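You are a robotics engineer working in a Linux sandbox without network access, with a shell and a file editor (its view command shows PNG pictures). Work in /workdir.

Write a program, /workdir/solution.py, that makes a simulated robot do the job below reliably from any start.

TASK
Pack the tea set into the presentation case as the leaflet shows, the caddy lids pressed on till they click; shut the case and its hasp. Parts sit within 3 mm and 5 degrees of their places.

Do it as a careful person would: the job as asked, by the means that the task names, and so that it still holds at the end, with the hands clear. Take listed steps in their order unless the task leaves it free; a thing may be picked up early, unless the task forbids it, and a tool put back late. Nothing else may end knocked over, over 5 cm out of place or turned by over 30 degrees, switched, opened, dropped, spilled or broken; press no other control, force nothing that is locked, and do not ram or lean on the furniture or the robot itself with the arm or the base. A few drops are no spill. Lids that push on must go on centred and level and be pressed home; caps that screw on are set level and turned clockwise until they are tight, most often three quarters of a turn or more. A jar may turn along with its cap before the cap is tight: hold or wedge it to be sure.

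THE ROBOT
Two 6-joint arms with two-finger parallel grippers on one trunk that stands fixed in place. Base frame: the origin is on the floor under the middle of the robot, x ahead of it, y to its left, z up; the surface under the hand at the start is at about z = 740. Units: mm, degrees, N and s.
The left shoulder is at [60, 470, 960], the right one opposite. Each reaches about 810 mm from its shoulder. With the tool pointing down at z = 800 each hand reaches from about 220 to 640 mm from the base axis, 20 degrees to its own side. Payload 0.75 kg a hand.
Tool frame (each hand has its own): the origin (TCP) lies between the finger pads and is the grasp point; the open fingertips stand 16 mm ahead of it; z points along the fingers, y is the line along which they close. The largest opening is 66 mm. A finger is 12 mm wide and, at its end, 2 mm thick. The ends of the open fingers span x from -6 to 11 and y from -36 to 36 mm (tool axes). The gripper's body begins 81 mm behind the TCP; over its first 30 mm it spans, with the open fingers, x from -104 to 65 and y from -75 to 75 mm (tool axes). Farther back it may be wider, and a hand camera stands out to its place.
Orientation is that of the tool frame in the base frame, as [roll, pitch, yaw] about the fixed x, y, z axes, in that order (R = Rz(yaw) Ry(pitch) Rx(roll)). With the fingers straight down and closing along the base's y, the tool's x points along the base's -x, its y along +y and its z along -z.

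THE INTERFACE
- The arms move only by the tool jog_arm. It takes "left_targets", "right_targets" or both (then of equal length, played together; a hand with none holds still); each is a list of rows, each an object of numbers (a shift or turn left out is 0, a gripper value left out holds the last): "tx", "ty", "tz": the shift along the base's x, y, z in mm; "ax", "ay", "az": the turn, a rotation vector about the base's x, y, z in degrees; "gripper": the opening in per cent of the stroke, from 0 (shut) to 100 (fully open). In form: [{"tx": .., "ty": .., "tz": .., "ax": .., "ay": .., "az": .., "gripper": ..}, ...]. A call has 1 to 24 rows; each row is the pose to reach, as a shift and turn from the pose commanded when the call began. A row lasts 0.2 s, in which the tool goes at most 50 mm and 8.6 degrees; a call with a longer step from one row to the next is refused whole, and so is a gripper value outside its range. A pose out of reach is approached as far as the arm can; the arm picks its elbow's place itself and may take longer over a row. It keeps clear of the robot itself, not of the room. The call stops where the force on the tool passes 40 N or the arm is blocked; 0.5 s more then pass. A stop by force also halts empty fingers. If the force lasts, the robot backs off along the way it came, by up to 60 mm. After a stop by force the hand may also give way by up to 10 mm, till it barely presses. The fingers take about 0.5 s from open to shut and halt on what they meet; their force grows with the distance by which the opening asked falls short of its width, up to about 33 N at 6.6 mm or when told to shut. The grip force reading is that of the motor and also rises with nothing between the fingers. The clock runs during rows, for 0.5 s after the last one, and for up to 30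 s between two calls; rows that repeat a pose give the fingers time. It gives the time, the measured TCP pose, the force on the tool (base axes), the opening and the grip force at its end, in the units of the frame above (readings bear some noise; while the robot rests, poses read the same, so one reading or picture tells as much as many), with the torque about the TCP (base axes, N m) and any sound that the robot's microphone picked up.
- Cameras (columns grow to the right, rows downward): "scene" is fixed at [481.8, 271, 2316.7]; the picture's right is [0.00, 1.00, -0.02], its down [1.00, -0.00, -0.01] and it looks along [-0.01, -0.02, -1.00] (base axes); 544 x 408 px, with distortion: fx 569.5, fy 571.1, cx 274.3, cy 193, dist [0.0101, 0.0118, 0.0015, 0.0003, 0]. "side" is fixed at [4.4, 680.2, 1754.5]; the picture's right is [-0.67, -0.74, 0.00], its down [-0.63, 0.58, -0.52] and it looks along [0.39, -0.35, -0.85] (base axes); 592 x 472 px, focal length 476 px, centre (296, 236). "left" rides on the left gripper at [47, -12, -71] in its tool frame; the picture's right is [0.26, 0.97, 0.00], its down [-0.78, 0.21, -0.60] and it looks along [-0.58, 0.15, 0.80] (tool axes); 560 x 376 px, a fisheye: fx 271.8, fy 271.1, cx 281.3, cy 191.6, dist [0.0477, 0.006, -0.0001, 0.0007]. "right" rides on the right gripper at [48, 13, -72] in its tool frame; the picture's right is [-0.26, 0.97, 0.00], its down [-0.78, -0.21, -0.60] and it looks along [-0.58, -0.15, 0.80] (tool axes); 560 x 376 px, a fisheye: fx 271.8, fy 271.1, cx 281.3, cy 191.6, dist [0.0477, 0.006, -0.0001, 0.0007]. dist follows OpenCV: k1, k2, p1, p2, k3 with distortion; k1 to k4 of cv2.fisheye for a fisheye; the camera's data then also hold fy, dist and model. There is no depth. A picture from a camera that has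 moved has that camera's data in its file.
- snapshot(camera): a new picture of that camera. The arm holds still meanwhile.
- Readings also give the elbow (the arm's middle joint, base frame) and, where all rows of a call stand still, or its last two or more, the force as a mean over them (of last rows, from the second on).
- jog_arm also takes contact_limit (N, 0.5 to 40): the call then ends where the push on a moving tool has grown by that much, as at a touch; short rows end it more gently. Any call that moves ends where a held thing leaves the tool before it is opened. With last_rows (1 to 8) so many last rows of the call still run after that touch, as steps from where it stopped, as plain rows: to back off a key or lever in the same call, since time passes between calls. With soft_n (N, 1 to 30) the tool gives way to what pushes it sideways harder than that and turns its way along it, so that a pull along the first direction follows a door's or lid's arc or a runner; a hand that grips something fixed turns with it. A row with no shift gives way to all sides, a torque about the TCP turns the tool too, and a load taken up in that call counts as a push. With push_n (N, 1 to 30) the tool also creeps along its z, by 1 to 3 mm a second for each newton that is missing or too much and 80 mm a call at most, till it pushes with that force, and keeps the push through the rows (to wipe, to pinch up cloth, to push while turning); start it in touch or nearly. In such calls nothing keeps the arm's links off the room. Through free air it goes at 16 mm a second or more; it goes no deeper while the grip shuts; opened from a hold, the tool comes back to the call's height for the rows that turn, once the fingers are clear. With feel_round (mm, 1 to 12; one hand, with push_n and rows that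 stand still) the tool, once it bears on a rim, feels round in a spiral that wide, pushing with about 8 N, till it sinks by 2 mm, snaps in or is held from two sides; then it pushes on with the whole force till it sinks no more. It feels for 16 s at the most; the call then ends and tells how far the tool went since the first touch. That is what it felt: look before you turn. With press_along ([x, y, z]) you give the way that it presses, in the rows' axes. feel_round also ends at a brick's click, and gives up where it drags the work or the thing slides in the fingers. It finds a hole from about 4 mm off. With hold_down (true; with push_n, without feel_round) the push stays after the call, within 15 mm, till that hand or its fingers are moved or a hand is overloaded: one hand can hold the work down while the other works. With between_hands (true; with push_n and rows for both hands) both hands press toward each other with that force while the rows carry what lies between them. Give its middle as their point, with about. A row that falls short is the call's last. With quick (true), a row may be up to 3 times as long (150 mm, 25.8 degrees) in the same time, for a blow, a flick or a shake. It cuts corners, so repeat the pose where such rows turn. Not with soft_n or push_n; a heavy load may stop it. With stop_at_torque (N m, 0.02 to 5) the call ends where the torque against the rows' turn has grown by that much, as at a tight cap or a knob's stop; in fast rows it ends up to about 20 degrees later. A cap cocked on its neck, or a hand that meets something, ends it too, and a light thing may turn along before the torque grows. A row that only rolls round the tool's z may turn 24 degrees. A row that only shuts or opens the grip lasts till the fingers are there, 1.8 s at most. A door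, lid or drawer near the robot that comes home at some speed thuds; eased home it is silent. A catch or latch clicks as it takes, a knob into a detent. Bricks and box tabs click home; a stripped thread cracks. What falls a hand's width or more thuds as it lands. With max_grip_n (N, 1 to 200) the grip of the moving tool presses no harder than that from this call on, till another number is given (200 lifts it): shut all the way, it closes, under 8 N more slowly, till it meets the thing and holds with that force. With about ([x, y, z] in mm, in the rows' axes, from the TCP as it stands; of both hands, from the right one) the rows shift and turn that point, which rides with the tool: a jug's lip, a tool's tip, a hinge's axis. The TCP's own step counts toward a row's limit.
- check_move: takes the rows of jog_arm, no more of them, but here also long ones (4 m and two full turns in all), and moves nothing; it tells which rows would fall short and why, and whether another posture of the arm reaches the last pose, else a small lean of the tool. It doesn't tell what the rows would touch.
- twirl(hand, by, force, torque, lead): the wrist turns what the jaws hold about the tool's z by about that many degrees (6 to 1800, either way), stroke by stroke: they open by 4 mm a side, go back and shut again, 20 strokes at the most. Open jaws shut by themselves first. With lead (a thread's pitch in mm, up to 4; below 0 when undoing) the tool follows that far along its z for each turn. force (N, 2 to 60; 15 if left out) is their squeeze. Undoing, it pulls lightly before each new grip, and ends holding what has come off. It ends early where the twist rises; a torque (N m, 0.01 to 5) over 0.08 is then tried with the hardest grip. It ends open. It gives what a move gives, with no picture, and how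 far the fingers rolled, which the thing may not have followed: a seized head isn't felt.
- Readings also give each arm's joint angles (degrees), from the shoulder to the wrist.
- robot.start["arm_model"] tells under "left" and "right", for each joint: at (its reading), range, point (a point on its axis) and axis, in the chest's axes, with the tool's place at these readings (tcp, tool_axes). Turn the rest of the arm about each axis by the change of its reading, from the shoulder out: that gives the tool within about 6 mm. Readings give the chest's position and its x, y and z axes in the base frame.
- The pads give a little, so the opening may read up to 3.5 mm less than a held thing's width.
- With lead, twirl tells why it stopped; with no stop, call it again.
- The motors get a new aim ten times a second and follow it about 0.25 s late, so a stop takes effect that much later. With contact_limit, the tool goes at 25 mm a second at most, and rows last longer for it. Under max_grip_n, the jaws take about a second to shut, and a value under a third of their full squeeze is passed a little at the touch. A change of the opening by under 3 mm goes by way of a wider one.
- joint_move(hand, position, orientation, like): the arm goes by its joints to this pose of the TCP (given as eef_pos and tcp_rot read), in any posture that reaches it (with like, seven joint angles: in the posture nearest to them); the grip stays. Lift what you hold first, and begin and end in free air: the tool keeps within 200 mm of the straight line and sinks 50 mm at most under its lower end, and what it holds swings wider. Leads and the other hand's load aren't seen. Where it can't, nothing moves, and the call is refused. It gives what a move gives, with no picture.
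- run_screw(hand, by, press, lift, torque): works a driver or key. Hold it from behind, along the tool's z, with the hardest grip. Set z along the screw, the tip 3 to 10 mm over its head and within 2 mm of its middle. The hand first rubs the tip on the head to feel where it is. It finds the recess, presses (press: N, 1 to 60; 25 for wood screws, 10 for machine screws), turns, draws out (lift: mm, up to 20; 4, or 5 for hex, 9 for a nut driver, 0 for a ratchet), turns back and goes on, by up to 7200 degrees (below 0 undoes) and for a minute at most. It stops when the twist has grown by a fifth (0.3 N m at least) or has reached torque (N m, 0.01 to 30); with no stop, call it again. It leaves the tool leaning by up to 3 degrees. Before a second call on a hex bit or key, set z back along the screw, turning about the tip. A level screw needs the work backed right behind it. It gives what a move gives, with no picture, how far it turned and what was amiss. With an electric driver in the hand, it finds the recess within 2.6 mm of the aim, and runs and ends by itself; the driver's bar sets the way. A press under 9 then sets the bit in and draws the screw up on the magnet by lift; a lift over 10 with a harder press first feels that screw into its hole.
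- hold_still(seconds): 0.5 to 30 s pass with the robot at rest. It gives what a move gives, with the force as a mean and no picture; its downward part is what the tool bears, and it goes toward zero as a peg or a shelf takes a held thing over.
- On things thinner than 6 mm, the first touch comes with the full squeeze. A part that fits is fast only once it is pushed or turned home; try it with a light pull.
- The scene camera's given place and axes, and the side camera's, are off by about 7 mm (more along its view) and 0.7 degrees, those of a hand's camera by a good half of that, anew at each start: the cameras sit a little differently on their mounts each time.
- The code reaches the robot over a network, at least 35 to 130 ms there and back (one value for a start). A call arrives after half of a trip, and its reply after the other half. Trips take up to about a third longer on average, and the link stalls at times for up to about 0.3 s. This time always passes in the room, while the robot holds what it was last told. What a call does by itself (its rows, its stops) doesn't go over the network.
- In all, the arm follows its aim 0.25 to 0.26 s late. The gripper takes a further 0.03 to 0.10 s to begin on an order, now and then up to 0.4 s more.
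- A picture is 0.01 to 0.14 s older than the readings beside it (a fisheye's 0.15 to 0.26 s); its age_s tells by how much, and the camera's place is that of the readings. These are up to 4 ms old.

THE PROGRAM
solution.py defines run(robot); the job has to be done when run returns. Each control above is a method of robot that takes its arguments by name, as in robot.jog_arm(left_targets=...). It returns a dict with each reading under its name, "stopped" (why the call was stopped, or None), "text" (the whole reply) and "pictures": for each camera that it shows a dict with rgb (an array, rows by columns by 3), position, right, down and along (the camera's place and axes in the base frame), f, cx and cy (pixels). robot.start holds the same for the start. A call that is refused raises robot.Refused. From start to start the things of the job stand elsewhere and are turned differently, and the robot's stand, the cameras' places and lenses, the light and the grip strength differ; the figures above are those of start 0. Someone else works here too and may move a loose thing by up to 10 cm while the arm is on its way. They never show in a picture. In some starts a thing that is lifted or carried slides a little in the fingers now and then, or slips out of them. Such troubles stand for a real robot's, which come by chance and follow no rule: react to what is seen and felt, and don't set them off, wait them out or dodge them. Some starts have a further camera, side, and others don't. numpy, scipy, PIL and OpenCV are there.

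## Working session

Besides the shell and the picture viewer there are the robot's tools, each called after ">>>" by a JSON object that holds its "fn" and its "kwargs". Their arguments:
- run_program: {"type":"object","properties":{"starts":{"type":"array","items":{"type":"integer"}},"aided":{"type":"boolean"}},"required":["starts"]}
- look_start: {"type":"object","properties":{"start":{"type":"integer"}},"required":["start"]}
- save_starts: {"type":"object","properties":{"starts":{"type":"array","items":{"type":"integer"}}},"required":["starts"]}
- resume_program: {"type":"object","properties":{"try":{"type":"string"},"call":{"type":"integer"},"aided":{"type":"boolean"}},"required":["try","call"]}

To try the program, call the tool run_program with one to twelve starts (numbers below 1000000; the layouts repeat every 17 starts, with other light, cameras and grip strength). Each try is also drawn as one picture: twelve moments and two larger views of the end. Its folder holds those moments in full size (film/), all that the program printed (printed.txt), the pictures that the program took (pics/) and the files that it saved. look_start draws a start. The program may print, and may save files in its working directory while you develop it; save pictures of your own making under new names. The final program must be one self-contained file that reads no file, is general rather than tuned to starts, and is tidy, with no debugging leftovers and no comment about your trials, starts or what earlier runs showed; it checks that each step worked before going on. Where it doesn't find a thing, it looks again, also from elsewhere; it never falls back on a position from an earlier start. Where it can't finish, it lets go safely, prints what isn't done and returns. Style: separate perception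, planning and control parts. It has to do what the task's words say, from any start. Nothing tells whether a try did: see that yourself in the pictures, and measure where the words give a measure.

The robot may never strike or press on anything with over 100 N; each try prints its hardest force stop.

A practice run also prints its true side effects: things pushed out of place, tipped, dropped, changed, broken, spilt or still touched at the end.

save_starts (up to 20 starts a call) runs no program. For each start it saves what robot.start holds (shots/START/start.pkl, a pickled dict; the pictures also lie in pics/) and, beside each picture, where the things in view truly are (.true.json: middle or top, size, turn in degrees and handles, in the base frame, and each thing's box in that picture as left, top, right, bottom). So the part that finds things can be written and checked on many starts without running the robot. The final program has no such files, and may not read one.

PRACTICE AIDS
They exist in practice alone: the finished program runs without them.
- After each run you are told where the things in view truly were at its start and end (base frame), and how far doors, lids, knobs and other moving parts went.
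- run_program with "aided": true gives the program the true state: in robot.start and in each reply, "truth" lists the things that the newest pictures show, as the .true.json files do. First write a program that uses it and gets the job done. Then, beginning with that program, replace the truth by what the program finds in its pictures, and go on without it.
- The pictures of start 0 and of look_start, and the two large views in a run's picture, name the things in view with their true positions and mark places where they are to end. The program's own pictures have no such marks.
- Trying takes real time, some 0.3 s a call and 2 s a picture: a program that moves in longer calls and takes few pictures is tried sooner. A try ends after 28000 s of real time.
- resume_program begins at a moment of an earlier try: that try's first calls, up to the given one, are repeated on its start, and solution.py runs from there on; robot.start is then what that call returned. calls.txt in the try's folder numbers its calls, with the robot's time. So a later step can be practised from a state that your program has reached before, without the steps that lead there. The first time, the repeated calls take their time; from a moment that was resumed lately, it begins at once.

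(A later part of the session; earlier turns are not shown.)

View /workdir/runs/052_start119/film.png

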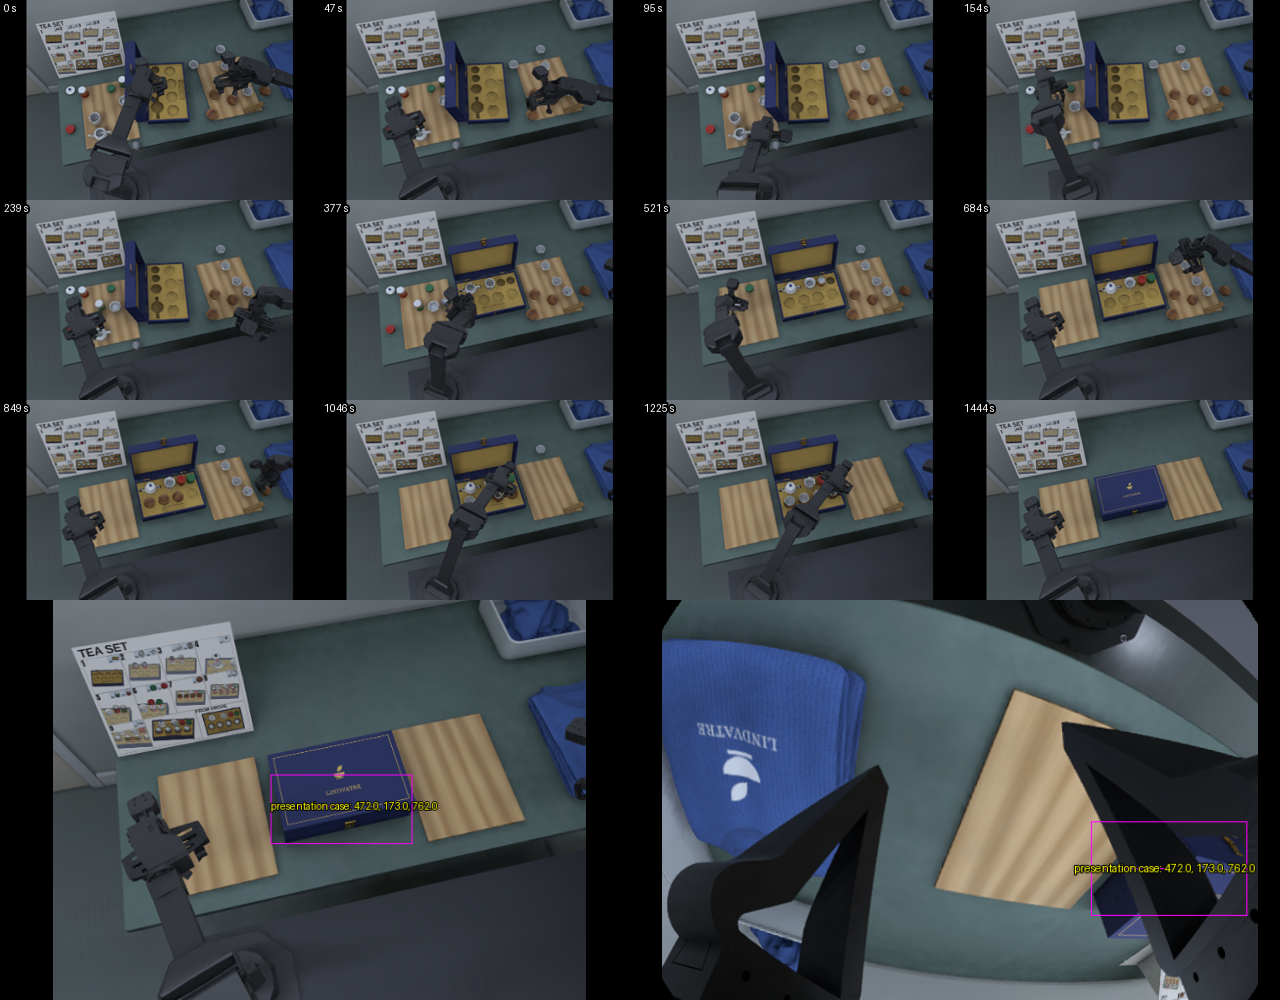

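```bash
cd /workdir && cat src/n_rig.py src/j_track.py
```

```text
class Rig:
    """Both arms, with their cameras, in the world."""

    def __init__(self, robot):
        self.robot = robot
        self.calibration = Calibration(robot.start, {side: Linkage(robot.start, side) for side in SIDES})
        self.world = World(self.calibration)
        self.eyes = Eyes(robot, self.world)
        self.arms = [Arm(robot, side, self.calibration) for side in SIDES]
        self.vain_eyes = []  # where the cameras were in searches that have left a part missing

    def other(self, arm):
        return self.arms[arm is self.arms[0]]

    def parking_pose(self, arm):
        middle = self.world.middle[1]
        y = max(middle + 380.0, 430.0) if arm.side == 'left' else max(middle - 480.0, -470.0)
        azimuth = arm.linkage.azimuth(vec(330.0, y, 0.0))
        return pose(arm.linkage.shoulder + 265.0 * bearing(azimuth), tool_axes(azimuth))

    def parked_hand(self, arm):
        return block(*HAND_BOUNDS, self.parking_pose(arm))

    def solids_for(self, arm, but=()):
        """All that the arm has to keep clear of, the other hand as it is parked included."""
        return self.world.solids(but) + [self.parked_hand(self.other(arm))]

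    def admits(self, arm, poses, room):
        """Which poses leave so much room to the arm with its hand open, and are like none that it has failed at."""
        good = arm_room(arm.linkage, poses, hand_balls(FULL_GAP), self.solids_for(arm)) > room
        good &= arm.linkage.solve(poses)[1] > 8.0
        for T in arm.shunned:
            good &= ~are_alike(poses, T)
        return good

    def is_parked(self, arm):
        return norm(arm.miss(self.parking_pose(arm))) < 30.0

    def park(self, arm):
        if not self.is_parked(arm):
            solids = self.world.solids([arm.load]) + [block(*HAND_BOUNDS, self.other(arm).pose)]
            self._go(arm, self.parking_pose(arm), solids, None if arm.load else FULL_GAP)

    def park_both(self):
        for arm in self.arms:
            self.park(arm)

    def travel(self, arm, goal, gap=None):
        """Takes the hand and its load to a pose, after the other one has made way."""
        self.park(self.other(arm))
        self._go(arm, goal, self.solids_for(arm, [arm.load]), gap)

    def _go(self, arm, goal, solids, gap):
        """Follows a route; if it can be, a load stays well over the table."""
        over_table = self.world.edge + 70.0 if arm.load else -np.inf
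        limits = [(20.0, over_table), (12.0, over_table)] + [(12.0, -np.inf)] * bool(arm.load) + [(5.0, -np.inf)]
        routes = (plan_route(arm.linkage, arm.pose, goal, arm.balls(gap or 0.0), solids, *limit) for limit in limits)
        route = next(filter(None, routes), None)
        if not route or arm.follow(route, rest=2, gap=gap)['stopped'] or arm.settle(goal, 12.0, tries=1) > 15.0:
            arm.shunned.append(goal)
            raise Trouble('the %s arm %s' % (arm.side, 'was held up on its way' if route else 'finds no free way'))

    def take_hold(self, arm, grasp, width, force):
        """Shuts the fingers on the case or on something packed; the grasp is given in the case's frame."""
        world = self.world
        self.travel(arm, backed_off(world.case @ grasp, HOVER), width + OPEN_PLAY)
        self.check_case(arm)
        arm.follow([backed_off(world.case @ grasp, 20.0)], rest=2)
        self.check_case(arm)
        if not arm.reach_in(world.case @ grasp, 20.0):
            raise Trouble('the case cannot be reached as it was seen')
        arm.set_gap(0.0, max_grip_n=force)
        say('   grip', arm.miss(world.case @ grasp), 'gap', arm.gap)  #DEV
        if abs(arm.gap - width) > 6.0:
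            raise Trouble('the fingers have missed their hold')

    def check_case(self, arm):
        if 'case' in self.eyes.look(arm).astray:
            raise Trouble('the case is not where it was')

    def get_bearings(self):
        """Moves the hands aside and finds the case and the boards; gives the view from above."""
        world, pictures = self.world, self.robot.start['pictures']
        if not world.board_names and not world.survey_from_above(self.eyes.overhead(pictures['scene'])):
            raise Trouble('the case or a board is not in sight')
        self.park_both()
        return self.eyes.find_landmarks()

    def take_stock(self):
        """Looks for the parts whose places are not known, and takes closer looks at whatever is in doubt."""
        world = self.world
        world.unknown = []
        views = self.survey(self.busy_points(self.get_bearings()))
        visited = []
        for rounds_left in (3, 2, 1, 0):
            found, doubtful = find_parts(world, views)
            fresh = [spot for spot in doubtful if all(norm(spot - other) > 25.0 for other in visited)]
            unsure = [part for part in found
                      if rounds_left and any(norm((part.middle - spot)[:2]) < 35.0 for spot in fresh)]
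            world.parts += [part for part in found if part not in unsure]
            say('  stock', [(p.shape.name, round(p.merit, 2), p.middle.round(), round(p.tilt)) for p in found if p.merit < 0.7 or len(found) < 4], 'unsure', len(unsure), 'spots', len(fresh), 'missing', [s.name for s in world.missing()])  #DEV
            world.unknown = [spot for spot in doubtful if world.missing()
                             and all(norm((part.middle - spot)[:2]) > 35.0 for part in world.parts)]
            if not world.missing() or not fresh or not rounds_left:
                break
            for spot in fresh[:len(world.missing()) + 1]:
                visited.append(spot)
                views += self.close_looks(spot)
        self.vain_eyes = self.vain_eyes + [view.eye for view in views] if world.missing() else []

    def close_looks(self, spot):
        """Up to two close views of a spot, from different sides."""
        options = []
        for arm in self.arms:
            poses = close_viewpoints(arm.linkage, spot + 10.0 * UP)
            eyes = (poses @ self.calibration.mount(arm.side))[:, :3, 3]
            good = self.admits(arm, poses, 14.0) & ~self.world.behind_case(eyes, spot[None], 10.0)[:, 0]
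            options += [(arm, T, unit(eye - spot)) for T, eye in zip(poses[good], eyes[good])]
        views = []
        while options and len(views) < 2:
            arm, T, sight = max(options, key=lambda option: option[2][2] - 0.1 * self.is_parked(option[0]))
            options = [option for option in options if angle_between(option[2], sight) > 28.0]
            self.travel(arm, T, FULL_GAP)
            views.append(self.eyes.look(arm))
        return views

    def outlooks(self, arm, points):
        """The poses from which the arm's camera can look down at the table, each with how well it shows each point."""
        poses = viewpoints(arm.linkage)
        poses = poses[self.admits(arm, poses, 25.0)]
        cameras = poses @ self.calibration.mount(arm.side)
        return poses, np.concatenate([sight_quality(self.world, self.eyes.blank[arm.side], cameras[i:i + 100], points)
                                      for i in range(0, len(poses), 100)])

    def acquaint(self, arm):
        """Takes the view that shows most of the landmarks, to learn the arm's errors."""
        world = self.world
        points = np.vstack([apply(T, world.landmark_outline(name, 900.0 * UP).point[::3] + UP)
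                            for name, T in world.landmarks().items()])
        poses, qualities = self.outlooks(arm, points)
        self.travel(arm, poses[np.sqrt(qualities).sum(1).argmax()], FULL_GAP)
        return self.eyes.look(arm)

    def survey(self, points, most=16):
        """Takes views till each point has been shown well twice; gives the views."""
        options = [(arm, T, quality) for arm in self.arms for T, quality in zip(*self.outlooks(arm, points))]
        qualities = np.array([option[2] for option in options])
        places = np.array([T[:3, 3] for _, T, _ in options])
        eyes = np.array([(T @ self.calibration.mount(arm.side))[:3, 3] for arm, T, _ in options])
        for eye in self.vain_eyes:
            qualities[np.linalg.norm(eyes - eye, axis=1) < 70.0] *= 0.5
        chosen, need, enough = [], np.full(len(points), 2.0), max(0.03 * len(points), 1.5)
        while len(chosen) < most:
            gains = np.minimum(qualities, need) @ np.minimum(need, 1.5)
            if gains.max() < enough:
                break
            best = gains.argmax()
            chosen.append(options[best][:2])
            need = np.maximum(need - qualities[best], 0.0)
            nearby = np.linalg.norm(places - places[best], axis=1) < 90.0
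            qualities[nearby] *= np.where(qualities[best] > 0.2, 0.2, 1.0)
        views = []
        for arm in sorted(self.arms, key=self.is_parked):
            poses = [T for owner, T in chosen if owner is arm]
            if not self.world.parts:
                views.append(self.acquaint(arm))
            while poses:
                ways = [norm((arm.linkage.solve(T)[0] - arm.angles) * vec(2, 2, 2, 1, 1, 0.5)) for T in poses]
                T = poses.pop(np.argmin(ways))
                if self.admits(arm, T[None], 12.0)[0]:
                    self.travel(arm, T, FULL_GAP)
                    views.append(self.eyes.look(arm))
        for view in views:
            self.eyes.relocate(view)
        return views

    def busy_points(self, view):
        """Points of the work area in which an overhead view shows neither bare ground nor a known part."""
        chart, world = Chart(view, TABLE_Z + 15.0), self.world
        known = np.zeros_like(view.hidden)
        for hull in world.covers():
            paint_hull(known, view, hull)
        busy = ~among(chart.labels, (TABLE, BOARD)) & (sample(grown(known, 2), view.project(chart.points)) == 0)
        busy = cv2.dilate(cv2.morphologyEx(np.uint8(busy), cv2.MORPH_OPEN, np.ones((3, 3))), np.ones((5, 5)))
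        points = chart.points[::5, ::5][busy[::5, ::5] > 0]
        points = points[world.in_work_area(points) & ~world.over_case(points, 15.0)]
        in_case = apply(world.case, [(x, y, INSERT_TOP) for x in range(-140, 141, 35) for y in range(-80, 81, 40)])
        return np.vstack([points, in_case]) if world.parts else points


# ======================================================================
# Perception: a known part in one close view
# ======================================================================

SEATED, ASKEW = spread(3, 3, 0.6, 1.2, 1.2, 6), spread(4, 4, 3, 5, 5, 6)


def trimmed(part, sights):
    """The part; the teapot turned a little, till its spout and handle cover what is least tinted in the pictures."""
    def merit(angle):
        total, T = -0.17 * abs(angle), part.T @ pose(R=turn_z(angle))
        for view, hidden in sights:
            edges = TEAPOT.tubes(apply(inverse(T), view.eye)).placed(T)
            uv = view.project(edges.point + vec(-1.2, 1.2)[:, None, None] * edges.outward)
            level = np.log(sample(view.image, uv) + 3)
            inner, outer = np.minimum(np.linalg.norm(level[..., ::2] - level[..., 1:2], axis=-1), 0.45)
            total += (outer - inner) @ (sample(hidden, uv, 1, cv2.INTER_NEAREST) == 0).all(0)
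        return total

    if part.shape is TEAPOT:
        part.T = part.T @ pose(R=turn_z(max(range(-20, 21), key=merit)))
    return part


def see_again(world, view, part, reach=14.0):
    """The part as the view shows it, within reach of where it was and resting as it did."""
    shape, shifts = part.shape, disc(reach, 1.5)
    sights = [(view, world.hidden_at(view, part.middle, [part]))]
    turns = [0.0] if shape is not SCOOP and abs(part.T[2, 2]) > 0.9 else [0.0, -9.0, 9.0]
    prior = spread(8, 8, 0.7, 0.02, 0.02, 10) if abs(part.T[2, 2]) > 0.9999 else LYING_TILTED
    starts = [(part.T, prior)]
    for angle in turns:
        T = turned_about(part.T, part.middle, turn_z(angle))
        starts.append((shifted(T, shifts[contrast(shape.core, T, sights, shifts).argmax()]), prior))
    return trimmed(swivelled(best_rest(shape, starts, sights), sights), sights)


def see_packed(world, views, part, place):
    """The part as the views show it: seated at its place, unless they show plainly that it is caught above it."""
    sights = [(view, world.hidden_at(view, part.top, [part] + world.beneath(place))) for view in views]
    seated, shifts = world.seated(part, place), disc(6.0, 1.5)
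    backdrop = CHINA if part.shape in (POT_LID, SIEVE) else 0

    def fitted(lift, prior, search):
        shape = Sunk(part.shape, place.sunk + 1.0 - lift if place.sunk else -1.0, backdrop)
        T = shifted(seated, UP * lift)
        if search:
            T = shifted(T, shifts[contrast(shape, T, sights, shifts).argmax()])
        seen = best_rest(shape, [(T, prior)], sights)
        return Part(part.shape, seen.T, seen.merit)

    fits = [fitted(0.0, SEATED, False), fitted(0.0, SEATED, True)]
    fits += [fitted(lift, ASKEW, lift > 0) for lift in np.linspace(0.0, place.entry, 2 + int(place.entry / 9.0))]
    handicaps = [0.0, 0.04] + [0.13] * (len(fits) - 2)
    best = fits[np.argmax([fit.merit - handicap for fit, handicap in zip(fits, handicaps)])]
    if place.base and not has_its_top(best, views):
        best.merit = 0.0
    return trimmed(best, sights)


def has_its_top(part, views):
    """Whether the middle of a round part's top is of its material, which tells it from the rim of what bears it."""
    shape = part.shape
    points = apply(part.T, Edges.circle(UP * (shape.height - 3.0), 0.5 * shape.profile[-1, 0], ANY_CHANGE, 12).point)
    shares = [view.holds(view.project(points), shape.skins[-1]).mean() for view in views if view.shows(points).all()]
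    return max(shares, default=1.0) > 0.2


def see_in_hand(view, tool, part, hold):
    """The part as the view shows it between the fingers; hold is the pose that it should have in the tool's frame."""
    shape, T, sights = part.shape, tool @ hold, [(view, view.hidden)]
    pad = apply(T, UP * part.grip.height)
    at_pad = np.kron(np.eye(2), tool[:3, :3].T)
    at_pad[:3, 3:] = tool[:3, :3].T @ np.radians(np.cross(np.eye(3), pad - T[:3, 3])).T
    prior = at_pad.T @ spread(2, 0.6, 2, 2, 5, 3) @ at_pad
    best = Part(shape, T, 0.4)
    for shift, reaches in ((0.0, ()), (2.0, ()), (-2.0, ()), (0.0, (14, 10))):
        fit = refine(shape.outline, sights, shifted(T, shift * T[:3, 2]), prior, reaches + (6, 4, 3, 2), T)
        if fit.support > best.merit + 0.02 * (abs(shift) + len(reaches)):
            best = Part(shape, fit.T, fit.support)
    shifts, least = disc(18.0, 1.8)[:, [0, 2, 1]] @ tool[:3, :3].T, best.merit + 0.15
    for angle in sorted(range(-84, 85, 12), key=abs):
        if best.merit > SURE:
            break
        start = turned_about(T, pad, turn(angle * tool[:3, 1]))
        start = shifted(start, shifts[contrast(shape, start, sights, shifts).argmax()])
        fit = refine(shape.outline, sights, start, prior, (9, 6, 4, 3, 2))
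        if fit.support > max(best.merit, least):
            best = Part(shape, fit.T, fit.support)
    return trimmed(best, sights)


def see_hasp(world, view):
    """The hasp's angle as the view shows it, and its shift from where it should be; or None."""
    brass = np.uint8((view.image @ np.float32(YELLOWER) > 0.2 * view.image[..., 1] + 2.0) & (view.hidden == 0))
    contours = cv2.findContours(brass, cv2.RETR_EXTERNAL, cv2.CHAIN_APPROX_SIMPLE)[0]
    patches = [np.float32(cv2.convexHull(contour)[:, 0]) for contour in contours if cv2.contourArea(contour) > 300]
    best = (0.5, None)
    for angle in range(-40, 91, 2):
        corners = apply(world.case @ hasp_pose(world.lid_angle, angle), HASP_PLATE)
        plate, middle = np.float32(view.project(corners)), corners.mean(0)
        for patch in patches:
            here, there = centroid(plate), centroid(patch)
            shift = (view.rays(there) - view.rays(here)) * norm(middle - view.eye)
            common = cv2.intersectConvexConvex(plate + np.float32(there - here), patch)[0]
            merit = common / (cv2.contourArea(plate) + cv2.contourArea(patch) - common) - 0.02 * norm(shift)
            if merit > best[0]:
                best = (merit, (angle, shift))
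    say('   hasp', best)  #DEV
    return best[1]


def centroid(polygon):
    moments = cv2.moments(polygon)
    return vec(moments['m10'], moments['m01']) / (moments['m00'] + 1e-9)
```

```bash
cd /workdir && cat src/j_find.py
```

```text
# ======================================================================
# Perception: finding the parts in several views
# ======================================================================

SHAPES_OF_MATERIAL = [((BROWN,), 0.5, (SAUCER,)), ((RED, RUST), 0.01, (RED_CADDY, RED_LID)),
                      ((GREEN, OLIVE), 0.01, (GREEN_CADDY, GREEN_LID)),
                      ((GREY, DARK), 0.5, (CUP, TEAPOT, PITCHER, INFUSER, SIEVE, POT_LID))]
SEEN, WELL_SEEN, SURE = 0.45, 0.53, 0.7  # shares of a part's edges that the pictures bear out
SLIDING = spread(2, 2, 0.02, 0.01, 0.01, 0.01)
LYING_FLAT, LYING_TILTED = spread(8, 8, 0.05, 0.02, 0.02, 10), spread(8, 8, 2, 6, 6, 10)
CAUGHT = spread(8, 8, 8, 10, 10, 10)


class Sunk:
    """A shape as it shows in the case: sunk up to a level, and before a backdrop of certain materials."""

    def __init__(self, shape, level, backdrop):
        self.shape, self.level, self.backdrop = shape, level, backdrop
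        self.middle, self.grips, self.core = shape.middle, shape.grips, self

    def outline(self, eye):
        edges = self.shape.outline(eye)
        edges.inside = edges.inside & ~self.backdrop
        return edges[edges.point[:, 2] > self.level]


class Footprints:
    """What some views show just above the ground, in the cells of a grid."""
    cell = 3.0

    def __init__(self, world, views, low, high):
        self.world, self.views = world, views
        axes = [np.arange(a, b, self.cell) for a, b in zip(low, high)]
        grid = np.stack(np.meshgrid(*axes, [0.0], indexing='ij'), -1)
        self.shape, self.points = grid.shape[:2], grid.reshape(-1, 3)
        self.points[:, 2] = world.ground(self.points) + 7.0
        self.open = world.in_work_area(self.points)
        self.pixels = [view.project(self.points) for view in views]
        self.labels = np.array([sample(view.labels, uv, DARK, cv2.INTER_NEAREST)
                                for view, uv in zip(views, self.pixels)])
        distances = np.array([np.linalg.norm(self.points - view.eye, axis=1) for view in views])
        self.weights = np.float32(np.clip(330.0 / distances, 0, 1) ** 2 * (distances < 520.0))
        for view, weights in zip(views, self.weights):
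            weights *= view.shows(self.points) & ~world.behind_case(view.eye, self.points, 4.0)
        self.inside_case = world.over_case(self.points, 4.0)
        clutter = np.uint8(~self.open | ~self.bare() & (self.weights.sum(0) > 0)).reshape(self.shape)
        wide = cv2.morphologyEx(np.pad(clutter, 40, 'edge'), cv2.MORPH_OPEN,
                                cv2.getStructuringElement(cv2.MORPH_ELLIPSE, (39, 39)))
        self.open &= wide[40:-40, 40:-40].ravel() == 0
        for part in world.parts:
            self.explain(part)

    def explain(self, part):
        """Leaves out the pixels that show this part."""
        for view, pixels, weights in zip(self.views, self.pixels, self.weights):
            mask = np.zeros_like(view.hidden)
            for hull in part.hulls():
                paint_hull(mask, view, hull)
            if mask.any():
                weights *= sample(grown(mask, 2), pixels, 0, cv2.INTER_NEAREST) == 0

    def share(self, kinds, cells=slice(None)):
        return np.sum(self.weights[:, cells] * among(self.labels[:, cells], kinds), 0)

    def bare(self, quorum=0.3):
        share = np.where(self.inside_case, self.share((LINING, BAMBOO, NAVY, BOARD, DARK)),
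                         self.share((TABLE, BOARD, BAMBOO)))
        return share > quorum * self.weights.sum(0)

    def spots(self, quorum):
        """Gives the middles of unexplained patches, the widest first, each with the shapes that its colours allow.

        A cell counts as bare if that share of the views shows it so.
        """
        while True:
            total = self.weights.sum(0)
            taken = np.uint8(self.open & (total > 0.2) & ~self.bare(quorum)).reshape(self.shape)
            width = cv2.distanceTransform(np.pad(taken, 1), cv2.DIST_L2, 5)[1:-1, 1:-1] * self.cell
            if width.max() < 8.5:
                return
            spot = self.points[cv2.GaussianBlur(width, (0, 0), 1.0).argmax()]
            away = np.linalg.norm((self.points - spot)[:, :2], axis=1)
            near = (away < 25.0) & (taken.ravel() > 0)
            self.open &= away > max(width.max(), 15.0)
            yield spot, [shape for kinds, least, shapes in SHAPES_OF_MATERIAL for shape in shapes
                         if self.share(kinds, near).sum() > least * total[near].sum()]

    def scoop(self):
        """The rough pose of the longish patch that is yellower than the boards, or None."""
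        yellow = np.zeros(len(self.points))
        for view, pixels, labels, weights in zip(self.views, self.pixels, self.labels, self.weights):
            level = np.log(sample(view.image, pixels) + 3)
            yellow += weights * (level[:, 1] - level[:, 2]) * among(labels, (BOARD, BAMBOO, LINING))
        yellow = yellow / (self.weights.sum(0) + 1e-3) + 0.07 * (self.points[:, 2] < TABLE_Z + 10.0)
        yellow = np.clip(yellow - 0.33, 0, 0.12) / 0.12 * (self.open & ~self.inside_case)
        yellow = np.float32(yellow).reshape(self.shape)
        offsets = self.cell * np.moveaxis(np.indices((49, 49)) - 24.0, 0, -1)
        best = (0.35, None)
        for yaw in range(0, 180, 5):
            beyond = np.max(np.abs(offsets @ turn_z(yaw)[:2, :2]) - vec(SCOOP.half_length, SCOOP.radius), -1)
            inner, outer = beyond < 0, (beyond > 3) & (beyond < 12)
            merit = cv2.filter2D(yellow, -1, np.float32(inner / inner.sum() - outer / outer.sum()),
                                 borderType=cv2.BORDER_CONSTANT)
            if merit.max() > best[0]:
                best = (merit.max(), pose(self.points[merit.argmax()] - 7.0 * UP, turn_z(yaw)))
        return best[1]


def disc(reach, step):
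    """Level shifts up to the reach."""
    axis = np.arange(-(reach // step), reach // step + 1) * step
    shifts = np.stack(np.meshgrid(axis, axis, [0.0]), -1).reshape(-1, 3)
    return shifts[np.linalg.norm(shifts, axis=1) <= reach]


def best_sights(world, views, spot, count, but=()):
    """The views that show the spot best, each with the pixels in which something may hide it."""
    around = spot + 25.0 * np.vstack([np.eye(3), -np.eye(3)[:2], 2 * UP])
    merits = [np.mean(view.shows(around) & ~world.behind_case(view.eye, around)) ** 2 * view.scale_at(spot)
              * (0.4 if 'case' in view.astray else 1.0) for view in views]
    return [(views[i], world.hidden_at(views[i], spot + 10.0 * UP, but))
            for i in np.argsort(merits)[::-1][:count] if merits[i] > 0.55 * max(merits)]


def resting_poses(world, shape, spot):
    """Ways in which the shape may rest with its middle over the spot, each with the information that it holds."""
    ring = Edges.circle(spot, 30.0, ANY_CHANGE, 24)
    levels = world.ground(ring.point)

    def over_spot(R):
        return pose(spot - R @ shape.middle, R)

    for level in np.unique(levels):
        for tilt in shape.tilts:
            for yaw in range(0, 360, 30) if tilt % 180 else [0]:
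                T = over_spot(turn_z(yaw) @ turn([0, tilt, 0]))
                points = apply(T, shape.body)
                lowest = points[:, 2].min(where=points[:, 0] > min(world.edge, spot[0] - 5.0), initial=np.inf)
                yield shifted(T, UP * (level - lowest)), LYING_TILTED if tilt % 180 else LYING_FLAT
    if np.ptp(levels):
        downhill = unit((levels.mean() - levels) @ ring.outward)
        for tilt in (12, 25):
            yield world.dropped(shape, over_spot(turn(np.cross(UP, downhill) * tilt))), LYING_TILTED
    if world.over_case(spot, 10.0):
        top = max([TABLE_Z + INSERT_TOP] + [part.top[2] for part in world.parts
                                            if norm((part.middle - spot)[:2]) < 45.0])
        for tilt, yaw in [(0, 0)] + [(tilt, yaw) for tilt in (15, 30, 50) for yaw in range(0, 360, 45)]:
            T = over_spot(turn_z(yaw) @ turn([0, tilt, 0]))
            for level in np.arange(top, TABLE_Z + INSERT_TOP - 0.6 * shape.height, -8.0):
                yield shifted(T, UP * (level - apply(T, shape.body)[:, 2].min())), CAUGHT


def scoop_rests(world, T):
    """Ways in which the scoop may rest about the pose T: level, or with one end on something higher."""
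    level = pose(T[:3, 3], turn_z(heading(T[:3, 0])))
    poses = [world.dropped(SCOOP, level @ pose(R=turn([0, pitch, 0]))) for pitch in np.arange(-12, 12.1, 0.5)]
    lowest = min(poses, key=lambda T: T[2, 3])
    prior = LYING_FLAT if lowest[2, 2] > 0.9999 else spread(8, 8, 0.3, 0.5, 0.5, 10)
    return [(shifted(lowest, lowest[:3, 1] * side), prior) for side in (0.0, 2.5, -2.5)]


def evidence(view, hidden, edges, uv, normals):
    """How well the picture bears out each edge sample at the pixels uv (up to 1), and whether it can tell."""
    seen = sample(hidden, uv, 1, cv2.INTER_NEAREST) == 0
    step = normals * max(1.5, 1.8 * view.scale_at(edges.point.mean(0)))
    inner, outer = np.log(sample(view.image, np.stack([uv - step, uv + step])) + 10)
    sharp = np.clip(strength(outer - inner, edges.change) / 0.3, -0.5, 1.0)
    within = np.maximum(view.holds(uv - step, edges.inside), sharp * (edges.inside >= MIRROR))
    bounds = np.maximum(within - view.holds(uv + step, edges.inside),
                        np.where(view.lenient(edges, uv), 0.7 * sharp, -1.0))
    return seen * np.where(edges.inside > 0, bounds, sharp), seen


def contrast(shape, T, sights, shifts):
    """For each shift of the shape, roughly the share of its edges that the pictures have."""
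    gain, count = np.zeros(len(shifts)), 8.0
    middle = apply(T, shape.middle)
    for view, hidden in sights:
        edges = shape.outline(apply(inverse(T), view.eye))[::2].placed(T)
        if len(edges):
            uv, normals = view.trace(edges)
            uv = uv + (view.project(middle + shifts) - view.project(middle))[:, None]
            gains, seen = evidence(view, hidden, edges, uv, normals)
            gain, count = gain + gains.sum(1), count + seen.sum(1)
    return gain / count


def aim_teapot(T, sights):
    """The teapot's pose, turned about its axis till its spout and its handle lie on those in the pictures."""
    def merit(T):
        total = 0.0
        for view, hidden in sights:
            edges = TEAPOT.tubes(apply(inverse(T), view.eye)).placed(T)
            if len(edges):
                gains, seen = evidence(view, hidden, edges, *view.trace(edges))
                total += gains.sum() - 0.3 * seen.sum()
        return total

    return max((T @ pose(R=turn_z(angle)) for angle in np.arange(0.0, 360.0, 2.5)), key=merit)


def merit_of(shape, T, sights):
    """The share of the shape's edges that the pictures have, where each view may be a little off."""
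    fits = [refine(shape.outline, [sight], T, SLIDING, (3, 2)) for sight in sights]
    return sum(fit.agreeing for fit in fits) / (sum(fit.visible for fit in fits) + 10.0)


def best_rest(shape, starts, sights):
    """The part that results from the most promising of some (pose, information) to start from."""
    def fitted(shape, T, prior):
        reaches = (7, 5, 4, 3, 2) if sights[0][0].scale_at(T[:3, 3]) > 1.3 else (4, 3, 2)
        T = refine(shape.outline, sights, T, prior, (12, 9, 9, 7, 5) * (prior is CAUGHT) + reaches).T
        return Part(shape, T, merit_of(shape, T, sights) + 0.04 * (T[2, 2] > 0.999)), prior

    part, prior = max((fitted(shape.core, *start) for start in starts), key=lambda fit: fit[0].merit)
    return fitted(shape, aim_teapot(part.T, sights), prior)[0] if shape is TEAPOT else part


def swivelled(part, sights):
    """The part; if it lies on its side and fits only fairly, turned about its middle to where it fits best."""
    if not (is_lying(part.T) and 0.3 < part.merit < SURE):
        return part
    shape, shifts, guesses = part.shape, disc(3.0, 1.5), []
    for tilt in [part.tilt] + [tilt for tilt in shape.tilts if tilt % 180 and abs(tilt - part.tilt) > 4.0]:
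        for yaw in range(0, 360, 6):
            R = turn_z(yaw) @ turn([0, tilt, 0])
            T = pose(part.middle - R @ shape.middle, R)
            merits = contrast(shape.core, T, sights[:3], shifts)
            guesses.append((merits.max(), shifted(T, shifts[merits.argmax()]), LYING_TILTED))
    best = best_rest(shape, [guess[1:] for guess in sorted(guesses, key=lambda guess: -guess[0])[:8]], sights)
    return best if best.merit > part.merit + 0.04 else part


def grounded(world, part, sights, slant):
    """The part; if it stands level but off the ground under its middle, slid along the line of sight to that height."""
    def gap(part):
        return world.ground(part.middle) - part.T[2, 3]

    if part.tilt > 1.0 or abs(gap(part)) < 4.0 or world.over_case(part.middle, 30.0):
        return part
    other = best_rest(part.shape, [(shifted(part.T, gap(part) * (UP + slant)), LYING_FLAT)], sights)
    return other if abs(gap(other)) < 4.0 and other.merit > part.merit - 0.08 else part


def identify(world, sights, spot, shapes):
    """For each shape that may lie at the spot, the part that best explains the views."""
    slant = np.mean([(view.eye - spot) / (view.eye - spot)[2] for view, _ in sights], 0) - UP
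    grid, fits, best_rough = disc(55.0, 2.5), [], 0.0
    for upright in (True, False):
        guesses = {shape: [] for shape in shapes}
        for shape in shapes:
            reach = slant * 0.45 * shape.height
            along = np.clip(grid @ reach / (reach @ reach + 1e-6), -1, 1)
            shifts = grid[np.linalg.norm(grid - along[:, None] * reach, axis=1) < 13.0]
            for T, prior in resting_poses(world, shape, spot + 0.9 * reach):
                if upright == (T[2, 2] > 0.999):
                    merits = contrast(shape.core, T, sights[:3], shifts)
                    guesses[shape].append((merits.max(), shifted(T, shifts[merits.argmax()]), prior))
                    best_rough = max(best_rough, merits.max())
        for shape in shapes:
            ranked = sorted(guesses[shape], key=lambda guess: -guess[0])
            starts = [guess[1:] for guess in ranked[:4 + len(ranked) // 20] if guess[0] > max(best_rough - 0.22, 0.2)]
            fits += [best_rest(shape, [start for start in starts if is_lying(start[0]) == lying], sights)
                     for lying in {is_lying(T) for T, _ in starts}]
        best = max([0.0] + [part.merit for part in fits])
        if best > SURE + 0.06:
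            break
    fits = [grounded(world, swivelled(part, sights), sights, slant) if part.merit > best - 0.15 else part
            for part in fits]
    return {part.shape: part for part in sorted(fits, key=lambda part: part.merit)}


def candidates(world, footprints, missing):
    """The spots that are not bare, each with the missing parts that may lie there.

    Steel mirrors the ground; so if the plain spots are too few, those that only some of the views show are tried too.
    """
    spots, wanted = [], sum(shape is not SCOOP for shape in missing)
    for quorum, least in ((0.3, 0.0), (0.65, 0.35)):
        for spot, shapes in footprints.spots(quorum) if wanted > 0 else ():
            shapes = [shape for shape in shapes if shape in missing]
            if not shapes:
                continue
            parts = identify(world, best_sights(world, footprints.views, spot, 4), spot, shapes)
            parts = {shape: part for shape, part in parts.items() if not world.on_leaflet(part.middle)}
            best = max(parts.values(), key=lambda part: part.merit, default=Part(shapes[0], pose(spot)))
            if best.merit > SEEN:
                footprints.explain(best)
                wanted -= 1
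            if best.merit >= least:
                spots.append((spot, parts))
    return spots


def find_parts(world, views):
    """The parts that the set still lacks, as far as the views show them; and the spots in doubt."""
    footprints = Footprints(world, views, world.middle[:2] + (-230, -600), world.middle[:2] + (375, 580))
    missing = world.missing()
    spots = candidates(world, footprints, missing)
    merits = np.array([[parts[shape].merit if shape in parts else 0.0 for shape in missing] for _, parts in spots])
    found, doubtful = [], dict(enumerate(spot for spot, _ in spots))
    for i, k in zip(*linear_sum_assignment(merits.reshape(len(spots), len(missing)), maximize=True)):
        if merits[i, k] > SEEN:
            part = spots[i][1][missing[k]]
            found.append(part)
            if part.merit > max([SURE] + [other.merit + 0.04 for other in spots[i][1].values() if other is not part]):
                del doubtful[i]
    T = footprints.scoop() if SCOOP in missing else None
    if T is not None:
        found.append(best_rest(SCOOP, scoop_rests(world, T), best_sights(world, views, T[:3, 3], 3)))
    return found, [doubtful[i] for i in sorted(doubtful, key=lambda i: -merits[i].max(initial=0.0))]
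```

```bash
cd /workdir && cat src/i_world.py src/f_layout.py; cat exp/cl.py
```

```text
# ======================================================================
# Perception: what stands where
# ======================================================================

class Solid:
    """An obstacle: a distance function in the frame T, and points that enclose it."""

    def __init__(self, T, distance, points):
        self.to_own, self.distance = inverse(T), distance
        points = apply(T, points)
        self.low, self.high = points.min(0), points.max(0)


def block(low, high, T=np.eye(4)):
    low, high = vec(*low), vec(*high)
    return Solid(T, lambda points: box_distance(points, low, high), box_points(low, high))


def leaning_board(corners):
    """The leaflet as an obstacle: it stands on the near side of its outline and leans back."""
    along = np.roll(corners, -1, 0) - corners
    normals = unit(np.cross(along, UP))
    normals *= np.sign(np.sum(normals * (corners - corners.mean(0)), 1))[:, None]
    normals[:, 2] = 0.3 * np.maximum(-normals[:, 0], 0.0)
    offsets = np.sum(normals * corners, 1) + 10.0
    return Solid(pose(), lambda points: np.max(points @ normals.T - offsets, -1),
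                 np.vstack([corners - 20.0, corners + vec(20, 20, 320)]))


class World:
    """The case, the boards, the leaflet and the parts, as far as they have been seen."""

    def __init__(self, calibration):
        self.calibration = calibration
        self.board_names, self.leaflet, self.parts, self.unknown = [], None, [], []
        self.lid_angle, self.lid_touched, self.hasp_shut = LID_OPEN, False, False

    @property
    def case(self):
        return self.calibration.landmark('case')

    @property
    def lid(self):
        return self.case @ lid_pose(self.lid_angle)

    @property
    def boards(self):
        return [self.calibration.landmark(name) for name in self.board_names]

    @property
    def middle(self):
        """The point between the boards, by which the table and what surrounds it are placed."""
        return np.mean([T[:3, 3] for T in self.boards], 0)

    @property
    def edge(self):
        """How far ahead the table begins."""
        return self.middle[0] - TABLE_NEAR

    def landmarks(self):
        return {name: self.calibration.landmark(name) for name in ['case'] + self.board_names}

    def behind_case(self, eye, points, margin=0.0):
        """Whether the lid, or for points beside it the case's lower half, stands in the line of sight."""
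        return crosses_box(self.lid, LID_BOX, eye, points, margin) | (
            crosses_box(self.case, CASE_BOX, eye, points, margin) & ~self.over_case(points, 1.0))

    def landmark_outline(self, name, eye):
        """The edges of a landmark, in its own frame, that the case leaves in sight."""
        if name == 'case' and not self.lid_angle:
            return shut_case_outline(eye)
        filled = [part.place.name for part in self.parts if part.place]
        edges = case_outline(eye, filled) if name == 'case' else board_outline(eye)
        T = self.calibration.landmark(name)
        return edges[~self.behind_case(apply(T, eye), apply(T, edges.point), 2.5)]

    def survey_from_above(self, view):
        """Finds the case, the boards and the leaflet afresh in an overhead view."""
        lid_angles = [0.0, 45.0, 60.0, 75.0, 88.0, LID_OPEN] if self.lid_touched else [LID_OPEN]
        seen, boards = spot_case(view, lid_angles, self.case if self.parts else None), spot_boards(view)
        if not seen or len(boards) < 2:
            return False
        case, self.lid_angle = seen
        before, self.board_names = self.landmarks() if self.board_names else {}, ['left board', 'right board']
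        for name, T in zip(['case'] + self.board_names, [case] + boards):
            self.calibration.set_landmark(name, T)
        self.follow(before)
        self.update_leaflet(view)
        return True

    def update_leaflet(self, view):
        """Takes the leaflet's outline from an overhead view, unless that shows less of it than an earlier one."""
        def area(corners):
            return 0.0 if corners is None else cv2.contourArea(np.float32(corners[:, :2]))

        corners = spot_leaflet(view)
        if area(corners) > 0.9 * area(self.leaflet):
            self.leaflet = corners

    def in_work_area(self, points):
        x, y, _ = np.moveaxis(points - self.middle, -1, 0)
        return (x > -TABLE_NEAR - 3) & (x < 400) & (y > -595) & (y < 575) & ~self.on_leaflet(points)

    def on_leaflet(self, points):
        return np.False_ if self.leaflet is None else leaning_board(self.leaflet).distance(points) <= 0

    def over_case(self, points, margin=0.0):
        return np.all(np.abs(apply(inverse(self.case), points)[..., :2]) < CASE_HALF + margin, -1)

    def ground(self, points):
        """The height of what lies under the points: the table, a board or the case's insert."""
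        height = np.full(np.shape(points)[:-1], TABLE_Z)
        for T in self.boards:
            height[np.all(np.abs(apply(inverse(T), points)[..., :2]) < BOARD_HALF, -1)] += BOARD_THICK
        return np.where(self.over_case(points), TABLE_Z + INSERT_TOP, height)

    def dropped(self, shape, T):
        """The pose at which the shape, lowered straight, meets the ground."""
        points = apply(T, shape.body)
        return shifted(T, UP * np.max(self.ground(points) - points[:, 2]))

    def follow(self, before):
        """Parts go along with the landmark that bears them; before has the landmarks' earlier poses."""
        for name, T in before.items():
            change, half = self.calibration.landmark(name) @ inverse(T), CASE_HALF if name == 'case' else BOARD_HALF
            for part in self.parts:
                if np.all(np.abs(apply(inverse(T), part.middle)[:2]) < half):
                    part.T = change @ part.T

    def packed(self, place):
        return next((part for part in self.parts if part.place is place), None)

    def beneath(self, place):
        """The packed parts on which the one at this place stands."""
        return [self.packed(place.base)] + self.beneath(place.base) if place and place.base else []

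    def target_at(self, place):
        """The target at a place; where the part stands on another, it goes halfway toward that one's middle."""
        T = self.case @ place.T
        if place.base:
            off = self.packed(place.base).top - T[:3, 3]
            T = shifted(T, off * vec(1, 1, 0) * (1.0 if place.shape in CADDY_LIDS else 0.5))
        return Target(T, place)

    def seated(self, part, place):
        """The part's pose, level and at the place's height."""
        return pose([*part.middle[:2], place.T[2, 3] + TABLE_Z], turn_z(heading(part.T[:3, 0])))

    def place_under(self, part):
        """The open place, if any, in which the part seems to sit."""
        for place in PLACES:
            if place.shape is part.shape and not self.packed(place) and all(self.beneath(place)):
                if norm(part.middle - apply(self.case @ place.T, part.shape.middle)) < 8.0 and part.tilt < 15.0:
                    return place
        return None

    def skew(self, part):
        """The angle by which a part that is not round is turned from the case's long side."""
        return 0.0 if part.shape.round else wrap(2 * (heading(part.T[:3, 0]) - heading(self.case[:3, 0]))) / 2

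    def is_seated(self, part, place, leeway=0.0):
        """Whether the part is seen to sit at the place, both in the case and on the part that bears it."""
        goal, shape = self.case @ place.T, part.shape
        aside = norm((part.middle - goal[:3, 3])[:2])
        astride = max([0.0] + [norm((part.middle - base.middle)[:2]) for base in self.beneath(place)])
        raised = apply(part.T, shape.body[shape.body[:, 2] == 0.0])[:, 2].max() - goal[2, 3]
        turned = abs(self.skew(part))
        say('   judged', part.middle - apply(goal, shape.middle), 'tilt %.1f turned %.1f aside %.1f raised %.1f astride %.1f' % (part.tilt, turned, aside, raised, astride))  #DEV
        return max(aside - (2.0 if place.base else 3.6), astride - 3.2, raised - 5.0,
                   part.tilt - 5.0, turned - 3.5) < leeway

    def missing(self):
        """The shape of each part of the set that has not been found."""
        return [shape for shape, count in TEA_SET.items()
                for _ in range(count - sum(part.shape is shape for part in self.parts))]

    def case_hulls(self):
        return [apply(self.case, box_points(*CASE_BOX, 6)), apply(self.lid, box_points(*LID_BOX, 6))]

    def covers(self):
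        """Convex things that may hide the landmarks; a packed part counts from just above the insert."""
        floor = vec(-np.inf, -np.inf, TABLE_Z + INSERT_TOP + 4.0)
        return [np.maximum(hull, floor) if part.place else hull for part in self.parts for hull in part.hulls()]

    def case_solids(self, T=None):
        """The case's lower half and its lid, as it stands or at the pose T."""
        T = self.case if T is None else T
        return [Solid(T, case_distance, box_points(*CASE_BOX)),
                Solid(T @ lid_pose(self.lid_angle), lid_distance,
                      np.vstack([box_points(*LID_BOX), box_points(*HASP_BOX)]))]

    def part_solids(self, but=()):
        parts = [part for part in self.parts if part not in but]
        return ([Solid(part.T, part.shape.distance, np.vstack(part.shape.hulls)) for part in parts]
                + [block(spot - vec(28, 28, 7), spot + vec(28, 28, 52)) for spot in self.unknown])

    def grounds(self, case=None):
        """What parts stand on: the table, the boards and the case's lower half."""
        table = block((self.edge - 15, -1500, 0), (1500, 1500, TABLE_Z))
        corners = box_points(vec(*-BOARD_HALF, 0), vec(*BOARD_HALF, BOARD_THICK))
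        return [table, self.case_solids(case)[0]] + [Solid(T, board_distance, corners) for T in self.boards]

    def furniture(self):
        """The robot's stand, the wall shelf and the linen at the table's right end, and the leaflet."""
        x, y = self.middle[:2]
        solids = [block((-300, -700, 0), (176, 700, 872)), block((x - 325, -1500, 1257), (1500, y - 649, 2000)),
                  block((x - 200, -1500, 0), (1500, y - 600, TABLE_Z + 35))]
        return solids + ([] if self.leaflet is None else [leaning_board(self.leaflet)])

    def obstacles(self, but=()):
        return self.furniture() + self.case_solids()[1:] + self.part_solids(but)

    def solids(self, but=()):
        return self.grounds() + self.obstacles(but)

    def hidden_at(self, view, point, but=()):
        """The pixels in which something may hide a part at the point."""
        mask = np.zeros_like(view.hidden)
        case, lid = self.case_hulls()
        if not self.over_case(point, 10.0):
            ahead = point + np.linspace(0, 1, 40)[:, None] * (view.eye - point)
            for solid, hull in zip(self.case_solids(), (case, lid)):
                if solid.distance(apply(solid.to_own, ahead)).min() < 30.0 and self.behind(view, point, solid):
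                    paint_hull(mask, view, hull)
        sight = unit(point - view.eye)
        for part in self.parts:
            offset = part.middle - point
            if part not in but and offset @ sight < -5.0 and norm(np.cross(offset, sight)) < 100.0:
                for hull in part.hulls():
                    paint_hull(mask, view, hull)
        return grown(mask, 2) | view.hidden

    @staticmethod
    def behind(view, point, solid):
        """Whether the way from the point to the camera leads toward the solid."""
        here, nearer = solid.distance(apply(solid.to_own, [point, point + 20.0 * unit(view.eye - point)]))
        return nearer < here + 3.0

# ======================================================================
# Perception: the table, the boards and the case in the overhead picture
# ======================================================================

class Chart:
    """A grid on a level plane over the table."""
    low, cell, shape = vec(120.0, -1000.0), 4.0, (230, 500)

    def __init__(self, view, height):
        self.view, self.height = view, height
        self.points = self.point(np.moveaxis(np.indices(self.shape), 0, -1))
        self.labels = sample(view.labels, view.project(self.points), GREY, cv2.INTER_NEAREST)

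    def point(self, index):
        xy = self.low + self.cell * np.asarray(index)
        return np.concatenate([xy, np.full(xy.shape[:-1] + (1,), self.height)], -1)

    def stencil(self, centre, size, shapes):
        """Paints convex shapes, given as (points, label), as they would show in a square of the chart."""
        canvas = np.full((2 * size + 1,) * 2, TABLE, np.uint8)
        eye = self.view.eye
        for points, label in shapes:
            flat = eye + (points - eye) * ((self.height - eye[2]) / (points[:, 2] - eye[2]))[:, None]
            cells = np.round((flat - centre)[:, 1::-1] / self.cell + size).astype(np.int32)
            cv2.fillConvexPoly(canvas, cv2.convexHull(cells), int(label))
        return canvas

    def search(self, near, reach, yaws, size, shapes, worth):
        """The pose near a point at which the shapes agree best; worth[painted label] scores each seen label."""
        reach = int(reach / self.cell)
        index = np.round((near[:2] - self.low) / self.cell).astype(int)
        centre = self.point(index)
        margin = size + reach
        seen = np.pad(self.labels, margin, constant_values=GREY)[
            index[0]:index[0] + 2 * margin + 1, index[1]:index[1] + 2 * margin + 1]
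        gain = {label: np.float32([scores.get(k, 0.0) for k in range(CLOTH + 1)])[seen]
                for label, scores in worth.items()}
        best = (-np.inf, None)
        for yaw in yaws:
            T = pose([centre[0], centre[1], TABLE_Z], turn_z(yaw))
            painted = self.stencil(centre, size, shapes(T))
            total = sum(cv2.matchTemplate(gain[label], np.float32(painted == label), cv2.TM_CCORR) for label in gain)
            shift = np.array(np.unravel_index(total.argmax(), total.shape)) - reach
            if total.max() > best[0]:
                best = (total.max(), shifted(T, np.r_[shift * self.cell, 0.0]))
        return best[1], best[0] * self.cell ** 2

    def densest(self, mask, width):
        density = cv2.GaussianBlur(np.float32(mask), (0, 0), width / self.cell)
        return self.point(np.unravel_index(density.argmax(), self.shape))


def spot_case(view, lid_angles, last=None):
    """The case's rough pose, near its last one if any, and the angle of its lid, in an overhead view; or None."""
    chart = Chart(view, TABLE_Z + INSERT_TOP)

    def shapes(T, lid_angle):
        lid = T @ lid_pose(lid_angle)
        painted = [(apply(T, box_points(*CASE_BOX)), NAVY),
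                   (apply(T, box_points(vec(*-CASE_INNER, INSERT_TOP), vec(*CASE_INNER, INSERT_TOP))), LINING),
                   (apply(lid, box_points(*LID_BOX)), NAVY)]
        if apply(inverse(lid), view.eye)[2] < CASE_TOP:
            painted.append((apply(lid, box_points(vec(*-CASE_INNER, CASE_TOP), vec(*CASE_INNER, CASE_TOP))), BAMBOO))
        return painted

    outside = {TABLE: -1.0, BOARD: -0.5}
    worth = {NAVY: {NAVY: 1.0, LINING: -1.0, **outside}, LINING: {LINING: 1.0, NAVY: -1.0, **outside},
             BAMBOO: {LINING: 0.5, NAVY: 0.5, **outside}}
    if last is None:
        near = chart.densest(cv2.erode(np.uint8(among(chart.labels, (LINING, NAVY))), np.ones((5, 5))), 90.0)
        reach, yaws, least = 240.0, np.arange(0, 360, 8), 15000
    else:
        near, reach, yaws, least = last[:3, 3], 160.0, heading(last[:3, 0]) + np.arange(-64, 65, 8), 35000
    fits = []
    for angle in lid_angles:
        T, score = chart.search(near, reach, yaws, 85, lambda T: shapes(T, angle), worth)
        T, score = chart.search(T[:3, 3], 24.0, heading(T[:3, 0]) + np.arange(-7, 8), 85,
                                lambda T: shapes(T, angle), worth)
        fits.append((score, T, angle))
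    say('   case seen', [(round(f[0]), f[2]) for f in fits])  #DEV
    score, T, angle = max(fits, key=lambda fit: fit[0])
    return (T, angle) if score > least else None


def spot_boards(view):
    """Rough poses of the wooden boards in an overhead view, the left one first."""
    chart = Chart(view, TABLE_Z + BOARD_THICK)
    corners = box_points(vec(*-BOARD_HALF, BOARD_THICK), vec(*BOARD_HALF, BOARD_THICK))
    wood = cv2.erode(np.uint8(chart.labels == BOARD), np.ones((5, 5)))
    boards = []
    for _ in range(2):
        near, yaws = chart.densest(wood, 80.0), np.arange(-40, 41, 4)
        for reach in (100.0, 16.0):
            T, score = chart.search(near, reach, yaws, 60, lambda T: [(apply(T, corners), BOARD)],
                                    {BOARD: {BOARD: 1.0, TABLE: -2.0}})
            near, yaws = T[:3, 3], heading(T[:3, 0]) + np.arange(-3, 3.1, 0.5)
        wood[np.all(np.abs(apply(inverse(T), chart.points)[..., :2]) < BOARD_HALF + 60, -1)] = 0
        if score > 15000:
            boards.append(T)
    return sorted(boards, key=lambda T: -T[1, 3])


def spot_leaflet(view):
    """The corners of the largest bright, grey patch on the table in an overhead view, or None."""
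    chart = Chart(view, TABLE_Z)
    brightness = sample(view.image @ np.float32(BRIGHTER), view.project(chart.points))
    table = np.median(brightness[chart.labels == TABLE])
    paper = np.uint8((chart.labels == GREY) & (brightness > 1.35 * table) & (chart.points[..., 0] > 550))
    paper = cv2.morphologyEx(cv2.morphologyEx(paper, cv2.MORPH_CLOSE, np.ones((3, 3))), cv2.MORPH_OPEN, np.ones((3, 3)))
    contours = cv2.findContours(paper, cv2.RETR_EXTERNAL, cv2.CHAIN_APPROX_SIMPLE)[0]
    hulls = [cv2.convexHull(contour) for contour in contours]
    hulls = [hull for hull in hulls if cv2.contourArea(hull) * chart.cell ** 2 > 25000]
    if not hulls:
        return None
    return chart.point(cv2.approxPolyDP(max(hulls, key=cv2.contourArea), 2.0, True)[:, 0, ::-1])
"pictures of a clean run, fed to a job from a dev run of the same start"
from ck import *
from mont import mont
def picture(run,n):
    f=glob.glob(f'/workdir/runs/{run}/pics/{n:03d}_*.png')[0]
    return f.split('_')[-1][:-4], dict(json.load(open(f[:-3]+'json')),rgb=cv2.imread(f)[...,::-1].copy())
def feed(job,run,n,gap=None):
    cam,p=picture(run,n); rig=job.rig; rig.robot.o={'pictures':{cam:p}}
    if cam=='scene': return rig.eyes.find_landmarks()
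    arm=rig.arms[cam=='right']
    arm.angles=arm.linkage.solve(camera_pose(p)@inverse(rig.calibration.base[cam]))[0]; rig.calibration.travel(cam,arm.angles)
    if gap: arm.gap=gap
    arm.carry(arm.load,arm.hold)
    v=rig.eyes._glance(arm); print(n,cam,v.support,v.astray); return v
def show_fit(job,v,s=1.0,reach=3):
    W=job.world; cov=job.rig.eyes._covered(v,4); items=[]
    for name,T in W.landmarks().items():
        e=W.landmark_outline(name,apply(inverse(T),v.eye)).placed(T); m=v.match(e,reach,cov); P=e.point[m.visible]
        if len(P):
            miss=m.misses(v,P); ok=m.found&(np.abs(miss)<.9); items+=[(P[ok],(0,255,0)),(P[~ok],(0,0,255))]
    return draw(v,items,s)
def job_from(run,upto,first=None):
    s=int(run.split('start')[1]); job=Job(Fake(shot(s))); rig=job.rig
    rig.world.survey_from_above(rig.eyes.overhead(rig.robot.start['pictures']['scene']))
    ns=sorted(int(os.path.basename(f).split('_')[0]) for f in glob.glob(f'/workdir/runs/{run}/pics/*.png'))
    for n in ns:
        if 0<n<=upto: feed(job,run,n,66)
    return job
def pose_at(job,run,n):
    cam,p=picture(run,n); C=job.rig.calibration
    return C.tool(cam,C.linkages[cam].solve(camera_pose(p)@inverse(C.base[cam]))[0])
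```

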